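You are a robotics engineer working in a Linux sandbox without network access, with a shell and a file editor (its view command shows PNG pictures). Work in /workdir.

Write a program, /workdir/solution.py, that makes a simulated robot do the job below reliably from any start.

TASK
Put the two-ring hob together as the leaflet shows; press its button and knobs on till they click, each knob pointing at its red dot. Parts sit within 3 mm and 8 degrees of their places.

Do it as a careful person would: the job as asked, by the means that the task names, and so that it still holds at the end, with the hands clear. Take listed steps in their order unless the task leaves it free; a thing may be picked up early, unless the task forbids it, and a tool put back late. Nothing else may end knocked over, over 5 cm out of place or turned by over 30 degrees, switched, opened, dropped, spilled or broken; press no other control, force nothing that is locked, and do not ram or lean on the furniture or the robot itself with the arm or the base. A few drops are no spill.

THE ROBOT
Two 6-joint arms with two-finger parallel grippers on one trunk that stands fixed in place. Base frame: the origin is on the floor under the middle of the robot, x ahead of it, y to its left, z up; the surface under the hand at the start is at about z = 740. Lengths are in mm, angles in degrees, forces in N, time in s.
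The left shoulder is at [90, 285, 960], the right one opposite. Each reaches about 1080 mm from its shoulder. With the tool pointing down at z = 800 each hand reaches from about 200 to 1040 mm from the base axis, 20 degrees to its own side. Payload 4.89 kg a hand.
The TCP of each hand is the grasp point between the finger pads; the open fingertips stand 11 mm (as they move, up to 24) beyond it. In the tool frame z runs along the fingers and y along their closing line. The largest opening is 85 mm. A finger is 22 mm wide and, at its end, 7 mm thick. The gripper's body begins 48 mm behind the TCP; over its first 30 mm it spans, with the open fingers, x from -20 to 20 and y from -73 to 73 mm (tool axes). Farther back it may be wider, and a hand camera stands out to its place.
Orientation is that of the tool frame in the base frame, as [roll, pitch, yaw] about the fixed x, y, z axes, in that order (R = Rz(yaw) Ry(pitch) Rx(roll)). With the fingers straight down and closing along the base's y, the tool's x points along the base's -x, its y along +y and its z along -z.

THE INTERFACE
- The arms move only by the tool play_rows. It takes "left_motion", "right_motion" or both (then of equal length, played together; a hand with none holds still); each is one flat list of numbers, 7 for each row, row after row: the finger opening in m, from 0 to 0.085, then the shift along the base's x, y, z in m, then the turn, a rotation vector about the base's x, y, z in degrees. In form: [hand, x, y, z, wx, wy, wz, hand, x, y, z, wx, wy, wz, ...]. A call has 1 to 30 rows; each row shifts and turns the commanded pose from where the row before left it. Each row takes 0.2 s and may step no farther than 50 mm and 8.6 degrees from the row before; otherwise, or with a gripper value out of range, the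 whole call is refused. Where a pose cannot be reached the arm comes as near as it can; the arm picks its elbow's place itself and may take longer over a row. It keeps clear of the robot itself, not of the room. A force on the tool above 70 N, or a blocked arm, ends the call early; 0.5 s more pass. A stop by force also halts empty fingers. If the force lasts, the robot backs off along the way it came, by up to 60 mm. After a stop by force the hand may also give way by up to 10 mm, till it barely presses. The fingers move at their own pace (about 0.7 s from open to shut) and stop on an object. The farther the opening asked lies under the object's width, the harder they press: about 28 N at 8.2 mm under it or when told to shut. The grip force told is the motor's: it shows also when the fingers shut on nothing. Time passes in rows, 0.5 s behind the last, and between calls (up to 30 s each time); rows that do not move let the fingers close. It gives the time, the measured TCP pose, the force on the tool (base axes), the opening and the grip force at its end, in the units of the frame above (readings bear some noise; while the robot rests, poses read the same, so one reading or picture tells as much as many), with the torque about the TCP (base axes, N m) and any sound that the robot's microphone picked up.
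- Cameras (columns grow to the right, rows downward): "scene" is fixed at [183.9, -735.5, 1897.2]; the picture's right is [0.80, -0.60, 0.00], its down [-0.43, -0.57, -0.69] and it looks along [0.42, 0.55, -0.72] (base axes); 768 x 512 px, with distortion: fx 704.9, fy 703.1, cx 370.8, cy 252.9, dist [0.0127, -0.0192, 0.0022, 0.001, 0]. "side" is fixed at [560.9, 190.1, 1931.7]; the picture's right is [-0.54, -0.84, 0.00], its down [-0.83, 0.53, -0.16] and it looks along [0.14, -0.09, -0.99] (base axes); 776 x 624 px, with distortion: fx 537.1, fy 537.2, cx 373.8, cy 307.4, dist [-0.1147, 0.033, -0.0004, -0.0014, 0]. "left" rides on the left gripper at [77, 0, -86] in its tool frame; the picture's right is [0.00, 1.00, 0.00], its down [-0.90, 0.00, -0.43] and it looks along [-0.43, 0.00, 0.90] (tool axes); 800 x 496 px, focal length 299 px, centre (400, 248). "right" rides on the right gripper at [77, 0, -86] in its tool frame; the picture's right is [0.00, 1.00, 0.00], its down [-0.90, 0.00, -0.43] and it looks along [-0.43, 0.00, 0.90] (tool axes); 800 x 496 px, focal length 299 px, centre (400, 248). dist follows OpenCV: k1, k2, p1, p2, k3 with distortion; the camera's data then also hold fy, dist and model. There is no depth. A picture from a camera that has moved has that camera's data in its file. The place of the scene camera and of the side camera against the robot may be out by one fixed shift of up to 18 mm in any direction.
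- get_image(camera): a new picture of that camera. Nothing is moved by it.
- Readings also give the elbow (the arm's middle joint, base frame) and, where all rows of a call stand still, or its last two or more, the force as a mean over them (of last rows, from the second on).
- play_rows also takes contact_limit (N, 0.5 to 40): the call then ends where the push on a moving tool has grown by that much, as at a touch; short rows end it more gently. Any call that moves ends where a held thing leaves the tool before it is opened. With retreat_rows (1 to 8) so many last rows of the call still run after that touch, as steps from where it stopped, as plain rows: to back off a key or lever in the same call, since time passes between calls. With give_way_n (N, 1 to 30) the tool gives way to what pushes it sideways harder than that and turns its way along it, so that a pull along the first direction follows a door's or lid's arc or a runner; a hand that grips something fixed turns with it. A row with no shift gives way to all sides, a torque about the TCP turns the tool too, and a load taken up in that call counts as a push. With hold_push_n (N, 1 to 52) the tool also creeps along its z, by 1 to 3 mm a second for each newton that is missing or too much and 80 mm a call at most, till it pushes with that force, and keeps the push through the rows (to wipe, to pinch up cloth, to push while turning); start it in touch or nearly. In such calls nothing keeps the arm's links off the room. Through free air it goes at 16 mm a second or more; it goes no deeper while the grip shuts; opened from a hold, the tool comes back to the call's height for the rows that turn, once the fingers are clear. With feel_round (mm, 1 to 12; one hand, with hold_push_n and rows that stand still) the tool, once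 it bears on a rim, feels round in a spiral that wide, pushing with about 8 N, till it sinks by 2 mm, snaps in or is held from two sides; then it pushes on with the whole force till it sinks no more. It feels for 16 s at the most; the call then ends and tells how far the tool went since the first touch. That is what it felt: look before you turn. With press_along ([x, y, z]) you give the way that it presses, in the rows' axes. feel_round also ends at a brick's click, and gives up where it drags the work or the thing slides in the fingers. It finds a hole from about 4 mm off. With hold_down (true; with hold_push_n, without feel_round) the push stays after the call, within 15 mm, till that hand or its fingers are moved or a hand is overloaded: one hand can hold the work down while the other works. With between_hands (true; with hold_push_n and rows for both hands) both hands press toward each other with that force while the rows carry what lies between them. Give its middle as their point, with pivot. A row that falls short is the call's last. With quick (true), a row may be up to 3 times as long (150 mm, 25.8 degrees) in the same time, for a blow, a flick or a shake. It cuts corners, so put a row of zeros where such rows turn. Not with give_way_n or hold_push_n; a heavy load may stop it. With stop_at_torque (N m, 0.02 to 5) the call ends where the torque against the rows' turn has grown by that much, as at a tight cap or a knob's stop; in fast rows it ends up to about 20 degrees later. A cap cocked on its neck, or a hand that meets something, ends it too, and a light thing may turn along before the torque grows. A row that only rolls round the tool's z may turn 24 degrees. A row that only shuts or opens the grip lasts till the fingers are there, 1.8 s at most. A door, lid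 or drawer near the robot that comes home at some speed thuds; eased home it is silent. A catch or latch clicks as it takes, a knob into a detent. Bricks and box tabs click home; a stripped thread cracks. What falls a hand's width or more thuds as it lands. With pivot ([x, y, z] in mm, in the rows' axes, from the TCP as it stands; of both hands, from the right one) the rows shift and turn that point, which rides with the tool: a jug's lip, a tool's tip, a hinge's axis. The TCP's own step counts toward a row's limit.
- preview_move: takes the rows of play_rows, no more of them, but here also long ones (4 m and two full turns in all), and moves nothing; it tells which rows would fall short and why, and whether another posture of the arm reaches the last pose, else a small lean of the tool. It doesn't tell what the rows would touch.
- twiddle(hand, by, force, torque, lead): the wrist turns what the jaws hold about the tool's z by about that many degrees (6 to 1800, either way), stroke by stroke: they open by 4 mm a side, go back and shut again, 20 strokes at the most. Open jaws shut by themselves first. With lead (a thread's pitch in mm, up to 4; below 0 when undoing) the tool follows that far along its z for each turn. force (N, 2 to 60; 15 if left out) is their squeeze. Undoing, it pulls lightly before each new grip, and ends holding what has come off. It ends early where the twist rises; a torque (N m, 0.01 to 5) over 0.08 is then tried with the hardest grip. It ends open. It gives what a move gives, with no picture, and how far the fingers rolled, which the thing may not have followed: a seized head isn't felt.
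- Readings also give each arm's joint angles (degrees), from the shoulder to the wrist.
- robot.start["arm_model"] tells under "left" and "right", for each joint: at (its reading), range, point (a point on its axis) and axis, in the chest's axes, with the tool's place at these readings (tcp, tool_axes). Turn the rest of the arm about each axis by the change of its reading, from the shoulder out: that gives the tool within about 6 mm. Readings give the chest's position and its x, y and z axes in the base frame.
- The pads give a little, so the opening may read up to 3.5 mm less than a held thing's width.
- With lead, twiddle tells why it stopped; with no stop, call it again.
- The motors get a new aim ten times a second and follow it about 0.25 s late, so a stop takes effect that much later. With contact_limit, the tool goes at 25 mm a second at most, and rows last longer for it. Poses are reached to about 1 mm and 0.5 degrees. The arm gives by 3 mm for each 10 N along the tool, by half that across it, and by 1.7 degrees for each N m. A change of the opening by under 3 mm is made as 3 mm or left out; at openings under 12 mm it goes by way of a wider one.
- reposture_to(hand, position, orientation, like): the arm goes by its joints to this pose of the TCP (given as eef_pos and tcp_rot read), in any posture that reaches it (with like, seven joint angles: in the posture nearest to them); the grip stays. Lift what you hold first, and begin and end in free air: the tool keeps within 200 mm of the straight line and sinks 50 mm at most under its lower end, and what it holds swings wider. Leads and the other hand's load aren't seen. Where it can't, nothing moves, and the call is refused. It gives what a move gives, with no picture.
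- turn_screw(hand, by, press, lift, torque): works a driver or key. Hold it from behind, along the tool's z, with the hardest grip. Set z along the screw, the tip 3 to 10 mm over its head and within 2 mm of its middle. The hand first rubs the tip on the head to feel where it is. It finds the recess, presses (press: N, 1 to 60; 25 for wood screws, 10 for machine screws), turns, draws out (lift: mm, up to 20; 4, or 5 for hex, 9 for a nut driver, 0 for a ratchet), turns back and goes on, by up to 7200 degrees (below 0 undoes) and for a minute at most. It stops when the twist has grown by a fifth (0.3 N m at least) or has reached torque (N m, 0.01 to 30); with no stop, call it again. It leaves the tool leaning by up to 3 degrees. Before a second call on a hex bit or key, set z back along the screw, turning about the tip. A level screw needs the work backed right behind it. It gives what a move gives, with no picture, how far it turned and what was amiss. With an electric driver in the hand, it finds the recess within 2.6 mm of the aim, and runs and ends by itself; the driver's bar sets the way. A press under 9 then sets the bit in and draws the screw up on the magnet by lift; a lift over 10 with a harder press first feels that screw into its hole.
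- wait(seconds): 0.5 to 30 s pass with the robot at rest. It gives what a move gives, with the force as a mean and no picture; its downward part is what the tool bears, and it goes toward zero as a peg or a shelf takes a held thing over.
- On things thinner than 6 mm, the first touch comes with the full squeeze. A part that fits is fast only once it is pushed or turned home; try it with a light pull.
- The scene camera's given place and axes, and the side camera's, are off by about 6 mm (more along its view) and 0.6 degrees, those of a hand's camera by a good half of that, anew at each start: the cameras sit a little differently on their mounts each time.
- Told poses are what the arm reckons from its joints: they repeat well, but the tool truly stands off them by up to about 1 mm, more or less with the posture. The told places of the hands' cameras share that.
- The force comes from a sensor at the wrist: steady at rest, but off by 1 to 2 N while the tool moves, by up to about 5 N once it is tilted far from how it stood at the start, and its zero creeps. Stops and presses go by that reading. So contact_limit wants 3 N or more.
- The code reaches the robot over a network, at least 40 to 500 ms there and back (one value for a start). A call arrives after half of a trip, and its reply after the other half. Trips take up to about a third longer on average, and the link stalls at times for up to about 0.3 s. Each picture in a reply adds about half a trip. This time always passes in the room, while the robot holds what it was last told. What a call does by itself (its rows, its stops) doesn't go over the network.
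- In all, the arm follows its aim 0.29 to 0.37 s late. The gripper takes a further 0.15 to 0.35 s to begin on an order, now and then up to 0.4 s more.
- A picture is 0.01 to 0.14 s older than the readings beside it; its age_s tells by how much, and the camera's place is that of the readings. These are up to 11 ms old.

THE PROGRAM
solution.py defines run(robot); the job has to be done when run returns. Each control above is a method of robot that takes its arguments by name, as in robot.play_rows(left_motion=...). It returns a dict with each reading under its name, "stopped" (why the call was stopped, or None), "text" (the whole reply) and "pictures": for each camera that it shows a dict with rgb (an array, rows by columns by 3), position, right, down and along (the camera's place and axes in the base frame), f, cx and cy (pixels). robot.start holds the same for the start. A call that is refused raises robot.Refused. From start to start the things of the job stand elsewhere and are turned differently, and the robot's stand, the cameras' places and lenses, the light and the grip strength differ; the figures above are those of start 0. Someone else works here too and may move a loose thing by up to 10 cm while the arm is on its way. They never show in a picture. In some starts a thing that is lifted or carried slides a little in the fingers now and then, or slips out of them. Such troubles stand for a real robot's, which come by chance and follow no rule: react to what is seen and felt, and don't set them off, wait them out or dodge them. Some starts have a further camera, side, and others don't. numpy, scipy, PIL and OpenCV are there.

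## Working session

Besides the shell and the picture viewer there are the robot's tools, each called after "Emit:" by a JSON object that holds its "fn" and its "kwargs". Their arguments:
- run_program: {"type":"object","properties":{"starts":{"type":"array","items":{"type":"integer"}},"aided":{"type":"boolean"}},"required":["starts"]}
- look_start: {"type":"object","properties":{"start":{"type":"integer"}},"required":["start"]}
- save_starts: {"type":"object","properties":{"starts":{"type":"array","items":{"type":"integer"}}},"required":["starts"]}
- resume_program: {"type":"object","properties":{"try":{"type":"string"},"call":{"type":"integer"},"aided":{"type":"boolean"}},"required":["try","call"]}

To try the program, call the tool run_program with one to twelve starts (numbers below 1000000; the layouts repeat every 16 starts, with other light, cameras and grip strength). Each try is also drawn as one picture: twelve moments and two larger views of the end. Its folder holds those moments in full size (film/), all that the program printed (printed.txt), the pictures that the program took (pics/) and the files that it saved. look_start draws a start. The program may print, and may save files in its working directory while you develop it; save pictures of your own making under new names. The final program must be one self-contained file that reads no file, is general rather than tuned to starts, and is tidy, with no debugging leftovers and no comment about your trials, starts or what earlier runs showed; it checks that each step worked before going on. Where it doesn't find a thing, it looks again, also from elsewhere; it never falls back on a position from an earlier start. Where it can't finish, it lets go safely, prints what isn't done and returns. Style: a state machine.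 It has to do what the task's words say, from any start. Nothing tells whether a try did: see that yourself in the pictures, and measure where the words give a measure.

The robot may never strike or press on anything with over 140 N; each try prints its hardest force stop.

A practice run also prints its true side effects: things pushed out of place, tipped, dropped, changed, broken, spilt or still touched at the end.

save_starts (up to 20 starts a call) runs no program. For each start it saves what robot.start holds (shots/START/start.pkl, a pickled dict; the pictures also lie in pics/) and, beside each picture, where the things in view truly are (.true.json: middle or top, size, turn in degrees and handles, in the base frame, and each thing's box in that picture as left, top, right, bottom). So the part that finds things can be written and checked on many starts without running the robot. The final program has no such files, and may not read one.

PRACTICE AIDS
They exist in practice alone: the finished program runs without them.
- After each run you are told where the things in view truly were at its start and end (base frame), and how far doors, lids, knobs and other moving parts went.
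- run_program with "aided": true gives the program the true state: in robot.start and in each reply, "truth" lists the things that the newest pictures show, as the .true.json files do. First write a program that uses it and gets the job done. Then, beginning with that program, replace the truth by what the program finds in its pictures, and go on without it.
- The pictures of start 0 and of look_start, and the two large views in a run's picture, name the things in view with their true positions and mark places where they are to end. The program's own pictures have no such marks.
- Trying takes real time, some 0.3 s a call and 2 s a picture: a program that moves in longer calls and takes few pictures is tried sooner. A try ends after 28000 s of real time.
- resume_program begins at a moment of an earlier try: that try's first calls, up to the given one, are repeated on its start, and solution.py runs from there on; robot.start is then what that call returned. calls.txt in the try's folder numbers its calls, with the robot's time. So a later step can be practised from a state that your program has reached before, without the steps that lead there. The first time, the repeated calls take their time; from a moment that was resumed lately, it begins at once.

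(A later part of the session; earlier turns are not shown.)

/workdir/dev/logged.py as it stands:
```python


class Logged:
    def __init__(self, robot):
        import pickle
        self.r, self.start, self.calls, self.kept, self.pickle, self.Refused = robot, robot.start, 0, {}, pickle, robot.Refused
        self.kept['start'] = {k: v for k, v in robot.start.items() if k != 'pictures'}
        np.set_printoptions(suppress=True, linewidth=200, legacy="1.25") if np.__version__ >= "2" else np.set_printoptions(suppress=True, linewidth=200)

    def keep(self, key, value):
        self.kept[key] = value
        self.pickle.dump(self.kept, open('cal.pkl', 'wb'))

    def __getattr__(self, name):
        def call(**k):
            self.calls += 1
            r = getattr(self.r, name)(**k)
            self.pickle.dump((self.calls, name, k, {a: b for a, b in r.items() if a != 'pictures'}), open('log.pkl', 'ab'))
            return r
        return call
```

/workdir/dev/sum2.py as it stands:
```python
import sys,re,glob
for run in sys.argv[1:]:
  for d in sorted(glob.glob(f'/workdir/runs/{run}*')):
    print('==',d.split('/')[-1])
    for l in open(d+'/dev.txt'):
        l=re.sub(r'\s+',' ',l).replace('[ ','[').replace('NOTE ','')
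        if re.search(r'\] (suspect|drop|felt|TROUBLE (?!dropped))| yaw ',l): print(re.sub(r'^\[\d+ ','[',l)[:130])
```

Emit:
{"fn": "run_program", "kwargs": {"starts": [3,4]}}

```text
start 3: the program ran to its end; ended at 1600 s after 722 calls; force stops 0; side effects: stove trivet small on the floor; stove crown large was dropped, not set down; stove trivet large was dropped, not set down; stove trivet small was dropped, not set down; stove cap small was dropped, not set down; picture: runs/015_start3/film.png
truly, at the start (base frame, mm): drip dish middle [737.0, 498.0, 747.0], turned 122.0 degrees; large burner middle [956.0, -274.0, 753.0], turned 77.0 degrees; large flame ring middle [759.0, 301.0, 747.0], turned -123.0 degrees; large burner cap middle [704.0, -253.0, 747.0], turned 114.0 degrees; pan support middle [1023.0, 347.0, 775.0], turned -28.0 degrees; knob collar middle [694.0, -112.0, 744.0], turned 59.0 degrees; drip dish middle [751.0, -406.0, 747.0], turned -86.0 degrees; small burner middle [864.0, 256.0, 753.0], turned 34.0 degrees; small flame ring middle [812.0, -274.0, 747.0], turned 143.0 degrees; small burner cap middle [673.0, 189.0, 747.0], turned -147.0 degrees; pan support middle [1006.0, -423.0, 775.0], turned -111.0 degrees; knob collar middle [640.0, -417.0, 744.0], turned 115.0 degrees; gas knob middle [697.0, 5.0, 754.0], turned -72.0 degrees; gas knob middle [624.0, -98.0, 754.0], turned 158.0 degrees; igniter button middle [639.0, 17.0, 748.0], turned 57.0 degrees
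truly, at the end (base frame, mm): drip dish middle [888.0, 102.0, 817.0], turned 93.0 degrees; large burner middle [888.0, 102.0, 827.0], turned 175.0 degrees; large flame ring middle [888.0, 101.0, 843.0], turned -137.0 degrees; large burner cap middle [888.0, 101.0, 852.0], turned 19.0 degrees; pan support middle [889.0, 101.0, 837.0], turned 1.0 degrees; knob collar middle [694.0, -112.0, 744.0], turned 59.0 degrees; drip dish middle [889.0, -90.0, 817.0], turned -67.0 degrees; small burner middle [888.0, -91.0, 827.0], turned -146.0 degrees; small flame ring middle [888.0, -91.0, 843.0], turned 109.0 degrees; small burner cap middle [888.0, -90.0, 852.0], turned -69.0 degrees; pan support middle [1107.0, -482.0, 66.0], turned -57.0 degrees; knob collar middle [640.0, -417.0, 744.0], turned 115.0 degrees; gas knob middle [697.0, 5.0, 754.0], turned -72.0 degrees; gas knob middle [624.0, -98.0, 754.0], turned 158.0 degrees; igniter button middle [639.0, 17.0, 748.0], turned 57.0 degrees
large burner: dropped
small burner: dropped
large flame ring: dropped
small flame ring: dropped
large cap: dropped
small cap: dropped
left pan support: dropped
right pan support: dropped
right pan support: the part isn't in sight
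right pan support: the part isn't in sight
right pan support: the part isn't in sight
right pan support: the part isn't in sight
Not done: right pan support, left knob collar, right knob collar, left knob, right knob, igniter button

start 4: the program ran to its end; ended at 1922 s after 968 calls; force stops 0; side effects: none; picture: runs/015_start4/film.png
truly, at the start (base frame, mm): drip dish middle [669.0, 304.0, 747.0], turned 110.0 degrees; large burner middle [850.0, -292.0, 753.0], turned -152.0 degrees; large flame ring middle [912.0, 207.0, 747.0], turned -70.0 degrees; large burner cap middle [694.0, -346.0, 747.0], turned -103.0 degrees; pan support middle [848.0, 346.0, 775.0], turned -95.0 degrees; knob collar middle [695.0, 115.0, 744.0], turned -54.0 degrees; drip dish middle [684.0, -460.0, 747.0], turned -84.0 degrees; small burner middle [1079.0, 333.0, 753.0], turned -146.0 degrees; small flame ring middle [838.0, -474.0, 747.0], turned 101.0 degrees; small burner cap middle [644.0, 19.0, 747.0], turned -95.0 degrees; pan support middle [1050.0, -372.0, 775.0], turned -105.0 degrees; knob collar middle [665.0, -254.0, 744.0], turned 75.0 degrees; gas knob middle [712.0, 15.0, 754.0], turned 39.0 degrees; gas knob middle [678.0, -160.0, 754.0], turned -40.0 degrees; igniter button middle [666.0, -80.0, 748.0], turned 112.0 degrees; two-ring hob middle [872.0, -45.0, 786.0], turned -90.0 degrees
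truly, at the end (base frame, mm): drip dish middle [888.0, 52.0, 817.0], turned 105.0 degrees; large burner middle [888.0, 52.0, 827.0], turned -102.0 degrees; large flame ring middle [912.0, 207.0, 747.0], turned -70.0 degrees; large burner cap middle [649.0, -414.0, 747.0], turned -107.0 degrees; pan support middle [848.0, 346.0, 775.0], turned -95.0 degrees; knob collar middle [695.0, 115.0, 744.0], turned -54.0 degrees; drip dish middle [888.0, -140.0, 817.0], turned -64.0 degrees; small burner middle [1203.0, 280.0, 762.0], turned 17.0 degrees; small flame ring middle [838.0, -474.0, 747.0], turned 101.0 degrees; small burner cap middle [644.0, 19.0, 747.0], turned -95.0 degrees; pan support middle [1050.0, -372.0, 775.0], turned -105.0 degrees; knob collar middle [665.0, -254.0, 744.0], turned 75.0 degrees; gas knob middle [712.0, 15.0, 754.0], turned 39.0 degrees; gas knob middle [678.0, -160.0, 754.0], turned -40.0 degrees; igniter button middle [666.0, -80.0, 748.0], turned 112.0 degrees; spray face middle [830.0, 680.0, 833.0], turned -90.0 degrees
large burner: dropped
small burner: dropped
small burner: no grasp of the part is free
small burner: no grasp of the part is free
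small burner: no grasp of the part is free
small burner: the part isn't in sight
small burner: no grasp of the part is free
small burner: no grasp of the part is free
small burner: no grasp of the part is free
small burner: no grasp of the part is free
small burner: no grasp of the part is free
small burner: no grasp of the part is free
small burner: no grasp of the part is free
small burner: no grasp of the part is free
small burner: the part isn't in sight
small burner: no grasp of the part is free
small burner: no grasp of the part is free
Not done: small burner, large flame ring, small flame ring, large cap, small cap, left pan support, right pan support, left knob collar, right knob collar, left knob, right knob, igniter button
```

```bash
cd /workdir; python3 dev/sum2.py 015
```

```text
== 015_start3
[#54] left drip dish left yaw -50.0 -80.0 tilt 0 0 cost 0.23 
[#77] right drip dish right yaw 60.0 80.0 tilt 0 0 cost 0.19 
[#102] large burner right yaw 40.0 60.0 tilt 20 20 cost 1.96 
[#113] drop at [46.8 -63.3 95.8] 39.9 
[#128] suspect [957.5 -51.4 832.7] 47 0.85 -> [957.5 -51.4 832.9] 46 0.82 97 
[#128] large burner right STAGE yaw 359.39 55.57 tilt 20 70 cost 5.17 
[#161] suspect [732.1 -352.4 761.4] 0 1.0 -> [732.1 -352.7 762.2] 0 0.86 173 
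[#161] large burner right yaw 40.0 60.0 tilt 20 20 cost 1.98 
[#181] small burner left yaw -40.0 -60.0 tilt 20 20 cost 2.33 
[#196] drop at [-19.7 138.1 51.5] 6.76 
[#211] suspect [869.3 152.6 831.8] 47 0.96 -> [869.3 152.6 831.2] 47 0.91 136 
[#211] small burner left STAGE yaw -251.37 -43.19 tilt -10 40 cost 6.17 
[#240] suspect [687.5 83. 760.6] 0 1.0 -> [687.1 83.3 761.1] 1 0.91 152 
[#240] small burner right yaw 130.0 110.0 tilt 0 0 cost 0.7 
[#263] large flame ring left yaw -70.0 -80.0 tilt 0 0 cost 1.49 
[#277] drop at [-100.9 249.5 90.9] 8.79 
[#291] suspect [790.3 237.8 749.4] 0 1.0 -> [790.2 237.6 749.8] 0 0.88 132 
[#291] large flame ring left yaw -70.0 -80.0 tilt 10 10 cost 1.81 
[#311] small flame ring right yaw 70.0 80.0 tilt 0 0 cost 1.83 
[#325] drop at [-32.8 -173.2 97.5] 41.96 
[#340] suspect [857.9 -158.3 826.1] 10 0.92 -> [858.3 -158. 823.6] 8 0.91 102 
[#340] small flame ring right yaw 80.0 80.0 tilt 10 10 cost 3.81 
[#361] large cap left yaw -110.0 -90.0 tilt 10 10 cost 1.8 
[#380] drop at [-93.9 -90. 96.3] 25.76 
[#397] suspect [775.4 -150. 813.5] 173 0.93 -> [774.4 -148.5 816.1] 180 0.83 94 
[#397] large cap left STAGE yaw -240.0 -78.7 tilt -40 70 cost 26.97 
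[#430] suspect [665.7 119.3 748.4] 0 0.98 -> [665.2 119.5 748.4] 1 0.94 89 
[#430] large cap left yaw -90.0 -90.0 tilt 0 0 cost 1.18 
[#450] small cap right yaw 80.0 50.0 tilt 0 0 cost 1.43 
[#467] drop at [-175.9 138.4 105.4] 8.16 
[#484] suspect [731.3 140.3 749.2] 0 0.98 -> [732.9 138.8 745.5] 179 0.89 85 
[#484] small cap left STAGE yaw -180.0 -77.51 tilt -40 70 cost 30.95 
[#512] suspect [660.4 139.5 748.4] 0 0.96 -> [660.1 139.6 748.6] 1 0.95 74 
[#512] small cap right yaw 70.0 50.0 tilt 0 0 cost 1.41 
[#535] left pan support left yaw -342.63 -314.9 tilt 20 20 cost 2.67 
[#550] drop at [129.2 323.7 75.1] 4.11 
[#570] suspect [983.8 320.6 765.9] 0 0.92 -> [983.8 320.1 766.1] 0 0.91 558 
[#570] left pan support left yaw -70.58 -44.9 tilt 20 20 cost 1.21 
[#593] right pan support right yaw 23.73 45.1 tilt 10 10 cost 0.19 
[#609] drop at [117.8 -417.5 67.3] 2.98 
[#640] TROUBLE the part isn't in sight 
[#680] TROUBLE the part isn't in sight 
[#681] TROUBLE the part isn't in sight 
[#719] TROUBLE the part isn't in sight 
== 015_start4
[#52] left drip dish left yaw -70.0 -80.0 tilt 10 10 cost 0.62 
[#76] right drip dish right yaw 60.0 80.0 tilt 0 0 cost 0.23 
[#101] large burner right yaw 60.0 80.0 tilt 20 20 cost 1.83 
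[#112] drop at [-13.6 -72.4 107.6] 31.03 
[#127] suspect [864.2 -116.2 832.5] 9 0.87 -> [863.6 -115.8 834.1] 6 0.78 125 
[#127] large burner right yaw 70.0 80.0 tilt 20 20 cost 7.97 
[#148] felt [-0.3 -0.7 0.9] [-0.6 -0.2 8.3] None 
[#153] small burner left yaw -20.0 -50.0 tilt 28 28 cost 4.21 
[#172] drop at [159.5 242.4 72.3] 35.73 
[#193] suspect [1200.6 287. 762.4] 88 0.88 -> [1201. 286.1 763.6] 90 0.67 17 
[#193] TROUBLE no grasp of the part is free 
[#213] suspect [1200.2 287. 762.4] 89 0.81 -> [1202.3 286. 761. ] 90 0.66 15 
[#213] TROUBLE no grasp of the part is free 
[#233] suspect [1200.2 286.6 762.4] 89 0.74 -> [1202. 286.1 762.7] 89 0.69 19 
[#233] TROUBLE no grasp of the part is free 
[#250] suspect [1073.1 187.1 826.5] 62 0.64 -> [1054.7 178.1 829.1] 84 0.34 -42 
[#266] suspect [859.1 306.9 763.3] 112 0.67 -> [865.2 287.9 762.3] 68 0.31 -47 
[#275] suspect [865.5 389.9 761.7] 118 0.65 -> [882.9 395.8 759.7] 90 0.36 -37 
[#289] suspect [900.3 446.3 763.4] 64 0.67 -> [915.9 426.5 761.9] 97 0.35 -33 
[#304] suspect [937.1 443.3 764.8] 71 0.65 -> [920.7 423.4 761.6] 84 0.35 -34 
[#317] suspect [887.7 53. 838.9] 6 0.72 -> [888.2 51.8 839. ] 13 0.5 -21 
[#328] suspect [514.2 322.7 766.6] 94 0.71 -> [486.8 316. 765.4] 101 0.53 -4 
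[#337] suspect [832.8 308.2 762.1] 115 0.7 -> [804.6 299.9 763. ] 92 0.34 -40 
[#347] suspect [840.9 391.1 762.7] 119 0.69 -> [819.2 396.3 760.1] 103 0.3 -49 
[#361] suspect [886.5 -139. 827. ] 15 0.61 -> [888.3 -140.9 815.7] 169 0.5 -13 
[#377] suspect [557.9 55.2 763.9] 114 0.69 -> [534.8 61.5 766. ] 93 0.43 -24 
[#391] suspect [598.4 -256. 762.8] 71 0.7 -> [598.2 -294.7 768.4] 97 0.37 -32 
[#400] suspect [601.7 -179.7 765.4] 78 0.71 -> [597.3 -202.5 760.9] 96 0.41 -27 
[#409] suspect [752.1 -62.1 834.4] 107 0.74 -> [747.7 -35.4 830.9] 87 0.35 -39 
[#421] suspect [992. -534.6 765.2] 65 0.71 -> [956.4 -558.1 765.5] 106 0.33 -48 
[#434] suspect [702.1 -360.3 758.7] 150 0.8 -> [695.1 -395.7 766.5] 107 0.17 -65 
[#444] suspect [1014.7 -418.5 761.9] 97 0.62 -> [994.1 -405.8 765.2] 87 0.34 -24 
[#447] TROUBLE the part isn't in sight 
[#470] suspect [1109.7 215.6 763.1] 76 0.69 -> [1074. 187.7 763.5] 96 0.18 -67 
[#483] suspect [1168.2 243.4 762.4] 78 0.65 -> [1163.8 279.6 762.7] 125 0.33 -41 
[#503] suspect [1200.6 286. 762.5] 91 0.74 -> [1201.7 286. 760.3] 90 0.7 22 
[#503] TROUBLE no grasp of the part is free 
[#523] suspect [1200.3 286.8 762.9] 89 0.86 -> [1200.6 287.2 765.2] 92 0.67 15 
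[#523] TROUBLE no grasp of the part is free 
[#543] suspect [1200.1 286.5 762.8] 89 0.79 -> [1202.2 286.2 762.4] 89 0.73 24 
[#543] TROUBLE no grasp of the part is free 
[#564] suspect [1201.1 287.7 762.6] 89 0.85 -> [1200.6 287.3 763.9] 92 0.68 17 
[#564] TROUBLE no grasp of the part is free 
[#584] suspect [1200.2 286.6 762.6] 89 0.88 -> [1200.8 287.5 764.1] 92 0.69 18 
[#584] TROUBLE no grasp of the part is free 
[#604] suspect [1200.1 286.7 762.9] 89 0.75 -> [1200.2 287.1 764.4] 91 0.72 22 
[#604] TROUBLE no grasp of the part is free 
[#624] suspect [1200.4 286.5 762.3] 90 0.75 -> [1201.5 286.2 763.1] 89 0.68 18 
[#624] TROUBLE no grasp of the part is free 
[#645] suspect [1200.5 286.7 762. ] 89 0.84 -> [1201.9 285.9 762.4] 89 0.69 19 
[#645] TROUBLE no grasp of the part is free 
[#665] suspect [1199.9 286.9 762.8] 89 0.82 -> [1201.4 286. 762.9] 90 0.65 14 
[#678] suspect [1029.6 186.9 826.5] 63 0.67 -> [1026.5 176.9 825.6] 83 0.37 -36 
[#687] suspect [1042.6 179.8 859.3] 62 0.64 -> [1021.6 146. 858.6] 90 0.4 -20 
[#701] suspect [856. 307.2 759.6] 113 0.73 -> [848.7 290.1 760. ] 83 0.26 -53 
[#714] suspect [1016.6 150.2 857.2] 89 0.62 -> [1013.1 127. 858.4] 123 0.39 -30 
[#723] suspect [863.9 390.9 761.5] 121 0.62 -> [825.7 402. 764.6] 104 0.32 -40 
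[#737] suspect [900.4 446.4 764. ] 64 0.73 -> [915.1 423.3 767.8] 97 0.3 -41 
[#752] suspect [938.9 444.4 763.2] 110 0.63 -> [939.3 441.7 763.8] 69 0.41 -39 
[#764] suspect [887.7 51.2 838.7] 12 0.71 -> [888.3 52.1 837.3] 12 0.53 -10 
[#775] suspect [840.9 390.3 762.8] 120 0.71 -> [820.5 391.6 762.1] 98 0.29 -50 
[#784] suspect [833.1 307.9 760.8] 113 0.73 -> [808.3 314.3 761.3] 93 0.31 -47 
[#798] suspect [886.3 -139.1 827.8] 16 0.61 -> [886.9 -141.7 822.7] 171 0.48 -18 
[#809] suspect [998.7 -146.5 833.7] 121 0.63 -> [1000.3 -146.6 832.9] 125 0.35 -38 
[#828] suspect [599. -14.5 763.3] 71 0.75 -> [600.5 -2.4 765.3] 79 0.44 -28 
[#837] suspect [598.9 -261.7 763.8] 71 0.73 -> [597.7 -262.4 762.4] 96 0.34 -35 
[#846] suspect [598.7 -139.9 762.9] 71 0.7 -> [570.5 -140.2 760.7] 90 0.35 -38 
[#858] suspect [993. -533.9 766.2] 65 0.69 -> [1002.7 -554.1 764.5] 86 0.27 -54 
[#867] suspect [1039.1 -533.9 765.6] 66 0.65 -> [1027.9 -555.5 760.7] 86 0.28 -56 
[#872] TROUBLE the part isn't in sight 
[#895] suspect [1168.2 242.8 762.7] 77 0.69 -> [1166.3 278.8 760. ] 127 0.31 -43 
[#908] suspect [1110.9 216.4 761.9] 76 0.71 -> [1103.6 189.8 766.4] 96 0.16 -75 
[#923] suspect [1141.8 228.9 765.6] 78 0.62 -> [1150.2 251. 761.8] 58 0.31 -46 
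[#943] suspect [1200.7 286.5 762.5] 90 0.73 -> [1201.6 287.2 762.9] 92 0.67 17 
[#943] TROUBLE no grasp of the part is free 
[#964] suspect [1200.8 287.2 763.2] 89 0.77 -> [1200.3 287. 764.3] 92 0.72 22 
[#964] TROUBLE no grasp of the part is free 
```

```bash
cd /workdir && ls && cat build.sh && wc -l src/*.py && ls dev
```

```text
__pycache__
build.sh
dev
pics
runs
shots
solution.py
src
src_v1
src_v2
start0
tools_summary.py
v
#!/bin/bash
# ./build.sh -> development build with logging; ./build.sh final -> clean program
cd /workdir; cat src/[0-9]*.py > dev/hob.py
if [ "$1" = final ]; then grep -v '# DEV$' dev/hob.py | cat -s | python3 dev/tidy.py > solution.py; else cat dev/hob.py dev/logged.py "$@" > solution.py; fi
python3 -m py_compile solution.py
  150 src/1_geometry.py
  115 src/2_hob.py
   50 src/3_gripper.py
  244 src/4_view.py
  244 src/5_parts.py
   71 src/5_tumbled.py
   98 src/6_bench.py
  152 src/7_arm.py
  232 src/8_plan.py
  451 src/9_job.py
 1807 total
__pycache__
base.py
cfg.py
collect.py
crop.py
data.py
dims.py
edit.py
exp_drop.py
exp_feel.py
exp_flip.py
geo.py
hob.py
kin.py
leaf.py
log.py
logged.py
m2.py
m3.py
meas.py
mont.py
replay.py
shots.py
sum.py
sum2.py
t1.py
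t10.py
t11.py
t12.py
t13.py
t14.py
t15.py
t16.py
t17.py
t2.py
t20.py
t21.py
t3.py
t4.py
t5.py
t6.py
t7.py
```

```bash
cd /workdir && cat src/0*.py src/1*.py src/2*.py src/3*.py 2>/dev/null
```

```text
"""Assembles the two-ring hob as its leaflet shows.

Lengths are in mm, angles in degrees, forces in N. Everything is found with the
hand cameras, which are first calibrated on the holes in the hob's plate.
"""
import contextlib
import copy
import functools
import itertools
from dataclasses import dataclass, field, replace

import cv2
import numpy as np
from scipy.optimize import least_squares
from scipy.spatial.transform import Rotation

UP = np.array([0.0, 0.0, 1.0])


# ---------------------------------------------------------------- geometry

def vec(*values):
    return np.array(values, float)


def norm(v):
    return np.linalg.norm(v, axis=-1)


def unit(v):
    return v / np.maximum(norm(v), 1e-9)[..., None]


def wrap(angle, period=360):
    return (angle + period / 2) % period - period / 2


def bearing(v):
    return np.degrees(np.arctan2(v[..., 1], v[..., 0]))


def heading(angle):
    a = np.radians(angle)
    return np.stack([np.cos(a), np.sin(a), 0 * a], -1)


def turn(rotation_vector):
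    return cv2.Rodrigues(np.radians(np.asarray(rotation_vector, float)))[0]


def turn_vector(matrix):
    return Rotation.from_matrix(matrix).as_rotvec(degrees=True)


def leaning(axis):
    """The rotation vector that takes the vertical to this axis."""
    return unit(np.cross(UP, axis)) * np.degrees(np.arccos(np.clip(axis[2], -1, 1)))


def circle(radius, z=0.0, count=24):
    return radius * heading(np.arange(count) * 360 / count) + z * UP


def corners(box):
    return np.array(list(itertools.product(*zip(*box))), float)


def box_gap(points, low, high):
    """The distance of points from a box, below zero inside it."""
    beyond = np.maximum(low - points, points - high)
    return norm(np.maximum(beyond, 0)) + np.minimum(beyond.max(-1), 0)


def ring_gap(points, outer, high, inner=-999, low=0):
    """The distance of points from an upright ring or cylinder."""
    return box_gap(np.stack([norm(points[..., :2]), points[..., 2]], -1), vec(inner, low), vec(outer, high))


@dataclass
class Frame:
    """A rigid placement: origin p and axes R."""
    p: np.ndarray
    R: np.ndarray = field(default_factory=lambda: np.eye(3))

    def __call__(self, points):
        return np.asarray(points, float) @ self.R.T + self.p

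    def local(self, points):
        return (np.asarray(points, float) - self.p) @ self.R

    def __matmul__(self, other):
        return Frame(self(other.p), self.R @ other.R)

    def inverse(self):
        return Frame(-self.p @ self.R, self.R.T)

    def shifted(self, shift):
        return Frame(self.p + shift, self.R)

    @property
    def yaw(self):
        return float(bearing(self.R[:, 0]))

    @property
    def lean(self):
        return leaning(self.R[:, 2])

    @property
    def tilt(self):
        return float(np.degrees(np.arccos(np.clip(self.R[2, 2], -1, 1))))


def level(p, yaw=0.0):
    return Frame(np.asarray(p, float), turn(yaw * UP))


@dataclass
class Pose:
    """A tool pose. yaw is the bearing of the camera's side, counted on through
    whole turns; tilt swings the fingers that way; lean is a small extra turn."""
    p: np.ndarray
    yaw: float
    tilt: float = 0.0
    lean: np.ndarray = field(default_factory=lambda: np.zeros(3))

    @property
    def frame(self):
        down = np.diag([1.0, -1.0, -1.0])
        return Frame(self.p, turn(self.lean) @ turn(self.yaw * UP) @ turn([0, -self.tilt, 0]) @ down)

    @staticmethod
    def of(frame, near_yaw):
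        yaw = near_yaw + wrap(bearing(frame.R[:, 1]) + 90 - near_yaw)
        pose = Pose(frame.p, yaw, np.degrees(np.arctan2(frame.R[2, 0], -frame.R[2, 2])))
        return replace(pose, lean=turn_vector(frame.R @ pose.frame.R.T))

    def shifted(self, shift):
        return replace(self, p=self.p + shift)

    def at_height(self, z):
        return self.shifted((z - self.p[2]) * UP)

    def swing_to(self, other):
        return norm(vec(other.yaw - self.yaw, other.tilt - self.tilt)) + norm(other.lean - self.lean)

    def toward(self, other, share):
        ends = zip((self.p, self.yaw, self.tilt, self.lean), (other.p, other.yaw, other.tilt, other.lean))
        return Pose(*(a + (b - a) * share for a, b in ends))


# ---------------------------------------------------------------- the hob and its parts
# Hob frame: origin on the plate midway between the burner posts, x to the back, y to the left.

TABLE_ABOUT = 740.0
TABLE_FRONT = -290
PLATE_HEIGHT = 70.0
POST_Y = 96.0
STEM_X, STEM_Y = -104.0, 72.0
LEG_RADIUS = 66.0
HOLES = np.array([vec(0, s * POST_Y, 0) + LEG_RADIUS * heading(a) for s in (1, -1) for a in (45, 135, 225, 315)])
DOTS = np.array([[-78.0, STEM_Y, 0.2], [-78.0, -STEM_Y, 0.2]])
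MARKS = np.vstack([HOLES, DOTS])
MARK_RADII = [4.65] * len(HOLES) + [2.55] * len(DOTS)
BODY = (vec(-133, -190, -PLATE_HEIGHT), vec(81, 190, 0))
GAS_INLET = (vec(84, -150, -50), vec(106, -110, -20))
STAND_BOARD = (vec(112, -224.5, -20), vec(400, 224.5, -10))
STAND_LEGS = (vec(120, -216, -PLATE_HEIGHT), vec(400, 216, -20))
LEAFLET_FOOT, LEAFLET_HALF_WIDTH, LEAFLET_TOP, LEAFLET_LEAN = vec(124, 0, -5), 210.0, 262.0, 28.0
OTHER_WORK = ((vec(85, 535, -PLATE_HEIGHT), vec(500, 999, LEAFLET_TOP)),
              (vec(-300, 660, -PLATE_HEIGHT), vec(500, 999, 150)))


@dataclass(frozen=True, eq=False)
class Kind:
    """A kind of part. Its own frame has the origin under its middle, as it stands on the table."""
    name: str
    finish: str
    radius: float
    height: float
    width: float    # across the faces that the fingers hold
    band: tuple     # the heights between which those faces lie
    rims: tuple     # the round walls that show best from above, as (radius, top, foot); a bore's radius is negative
    face: tuple     # radius and height of a circle that shows its finish
    section: tuple  # the corners (radius, height) of its round body, cut through
    period: int = 0  # the turn after which it looks the same, if it isn't round

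    @property
    def waist(self):
        """The height of the middle of its widest round wall."""
        return np.mean([z for radius, z in self.section if radius == max(self.section)[0]])


def burner(name, r):
    return Kind(name, "steel", r, 26.5, 2 * r, (14, 26), ((r - 0.15, 26.2, 26.2), (5 - r, 26.25, 26.25)),
                (r - 2.7, 26.5), ((r / 2 - 6.8, 0), (r / 2 - 4, 0), (r / 2 - 4, 14.6), (r, 14.6), (r, 26.3),
                                  (r - 5, 26.3), (r - 5, 18.5), (r / 2 - 6.8, 18.5)))


def flame_ring(name, r):
    return Kind(name, "brass", r, 14, 2 * r, (4.5, 14), ((r - 0.5, 14, 14), (10.2 - r, 14, 14)), (r - 5, 14),
                ((r - 10.2, 0), (r - 5, 0), (r - 5, 4.5), (r - 0.5, 4.5), (r - 0.5, 14), (r - 10.2, 14)))


def cap(name, r):
    return Kind(name, "black", r, 14, 2 * r, (4.5, 11.5), ((r - 0.2, 11.8, 4.6),), (0.61 * r, 13),
                ((0, 0), (r - 12, 0), (r - 12, 4.6), (r - 0.2, 4.6), (r - 0.2, 11.8), (0, 14)))


LARGE_BURNER, SMALL_BURNER = burner("large burner", 29), burner("small burner", 23)
LARGE_RING, SMALL_RING = flame_ring("large flame ring", 28), flame_ring("small flame ring", 22)
LARGE_CAP, SMALL_CAP = cap("large cap", 29), cap("small cap", 23)
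DISH = Kind("drip dish", "steel", 58, 15.4, 44, (2.5, 15.4),
            ((58, 9.5, 9.5), (-47.4, 1.5, 1.5), (22, 15.3, 15.3), (-18.3, 15.4, 15.4)), (38, 2),
            ((18.3, 0), (47.4, 0), (58, 9.5), (47.4, 1.5), (22, 1.5), (22, 15.3), (18.3, 15.4)))
SUPPORT = Kind("pan support", "black", 70, 70, 7, (54, 70), ((69.3, 30, 21.5), (-62.2, 30, 21.5)), (66, 30),
               ((62.2, 21.5), (69.3, 21.5), (69.3, 30), (62.2, 30)), 90)
COLLAR = Kind("knob collar", "steel", 20, 9, 40, (0, 9), ((19.75, 8.9, 8.9), (-11.35, 9, 9)), (15.5, 9),
              ((11.35, 0), (19.75, 0), (19.75, 9), (11.35, 9)))
KNOB = Kind("knob", "black", 17, 28, 34, (2, 14), ((16.95, 14, 0.2),), (12, 14.5),
            ((3.5, 0), (17, 0), (17, 14), (0, 14), (0, 12), (3.5, 12)), 360)
BUTTON = Kind("button", "red", 10, 16, 20, (2, 15), ((9.8, 14, 0.2),), (5, 16),
              ((4, 0), (9.8, 0), (9.8, 14), (0, 16), (0, 10), (4, 10)))
KINDS = (DISH, LARGE_BURNER, SMALL_BURNER, LARGE_RING, SMALL_RING, LARGE_CAP, SMALL_CAP,
         SUPPORT, COLLAR, KNOB, BUTTON)

BAR = (vec(30.2, -3.5, 61), vec(70, 3.5, 70))
LEG = (vec(62, -3.5, 9), vec(70, 3.5, 70))
QUARTERS = (0, 90, 180, 270)
BAR_GRIP = 44.0
POINTER = (vec(2.5, -1.45, 27.9), vec(15.6, 1.45, 28))


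@dataclass(frozen=True, eq=False)
class Slot:
    """Where a part belongs, in the hob's frame."""
    name: str
    kind: Kind
    seat: Frame
    entry: float        # how far above its seat the part first meets what it fits on
    on: "Slot" = None   # the loosely seated part that it fits into
    clicks: bool = False


def leaflet_order():
    sides = (("left", 1), ("right", -1))

    def pair(kind, x, y, z, entry, yaw=0, clicks=False):
        return [Slot(f"{side} {kind.name}", kind, level((x, sign * y, z), yaw), entry, clicks=clicks)
                for side, sign in sides]

    def stack(kinds, z, entry, below=(None, None)):
        return [Slot(kind.name, kind, level((0, sign * POST_Y, z)), entry, under)
                for kind, under, (_, sign) in zip(kinds, below, sides)]

    burners = stack((LARGE_BURNER, SMALL_BURNER), 3.9, 14.6)
    rings = stack((LARGE_RING, SMALL_RING), 26.5, 4.5, burners)
    caps = stack((LARGE_CAP, SMALL_CAP), 35.1, 5, rings)
    return (pair(DISH, 0, POST_Y, 0, 18.5) + burners + rings + caps + pair(SUPPORT, 0, POST_Y, -8.5, 8.5, yaw=45)
            + pair(COLLAR, STEM_X, STEM_Y, 0, 7) + pair(KNOB, STEM_X, STEM_Y, 9, 13, clicks=True)
            + [Slot("igniter button", BUTTON, level((STEM_X, 0, 2)), 10, clicks=True)])


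SLOTS = leaflet_order()


# ---------------------------------------------------------------- the gripper's shape

FULL_OPENING = 85.0
PAD_HALF_WIDTH = 11.0
CAMERA_IN_TOOL = vec(77, 0, -86)


def tip_reach(opening):
    """How far the fingertips stand beyond the TCP."""
    return float(np.interp(opening, [8, 20, 34, 46, 58, 70, 85], [24.4, 24.3, 23.4, 21.7, 19.4, 16.4, 10.9]))


def gripper_pieces(opening):
    """Convex pieces of the gripper, each as (outline in the tool's y and z, half its thickness in x)."""
    y, z = opening / 2, tip_reach(opening)
    crank = (np.interp(opening, [0, 85], [61, 68]), np.interp(opening, [0, 85], [-62, -88]))
    finger = [([(y, z), (y + 7, z), (y + 7, z - 38), (y, z - 38)], PAD_HALF_WIDTH),
              ([(y + 7, z - 12), (y + 14, z - 34), (y + 2, z - 40)], 8.0),
              ([(y + 14, z - 34), (y + 32, z - 49), crank, (30, -84), (y + 2, z - 42)], 14.0),
              ([(y + 1, z - 42), (y + 14, z - 46), (22, -80), (6, -76)], 20.0)]
    mirrored = [([(-a, b) for a, b in outline], half) for outline, half in finger]
    return finger + mirrored + [([(-40, -63), (40, -63), (42, -140), (-42, -140)], 34.0)]


@functools.lru_cache(None)
def hand_points(opening):
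    """Points all over the gripper, its camera and the wrist's end, in the tool's frame."""
    points = [CAMERA_IN_TOOL + corners(((-14, -16, -30), (24, 16, 6)))]
    points += [circle(45, z, 12) for z in range(-240, -130, 25)]
    for outline, half in gripper_pieces(opening):
        for a, b in zip(outline, outline[1:] + outline[:1]):
            edge = np.linspace(a, b, int(norm(np.subtract(a, b)) / (4 + half / 4)) + 1, endpoint=False)
            points += [np.c_[np.full(len(edge), x), edge] for x in np.linspace(-half, half, int(half / 6) + 2)]
    return np.vstack(points)


def grasp_pose(kind, frame, yaw, tilt, lowest):
    """The tool's pose with its pads on a part and their tips down to the part's height lowest."""
    contact = -PAD_HALF_WIDTH * np.clip(tilt / 60, -0.8, 0.8) * (kind is not SUPPORT)
    axes = Pose(np.zeros(3), yaw, tilt).frame
    reach = tip_reach(kind.width)
    p = -axes(vec(contact, 0, reach)) - BAR_GRIP * heading(yaw) * (kind is SUPPORT)
    p[2] = lowest - axes([(x, 0, reach) for x in (-PAD_HALF_WIDTH, PAD_HALF_WIDTH)])[:, 2].min()
    return Pose(frame.p + turn(frame.lean) @ p, yaw, tilt, frame.lean)


def open_for(kind):
    return max(kind.width + 10, 22)
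```

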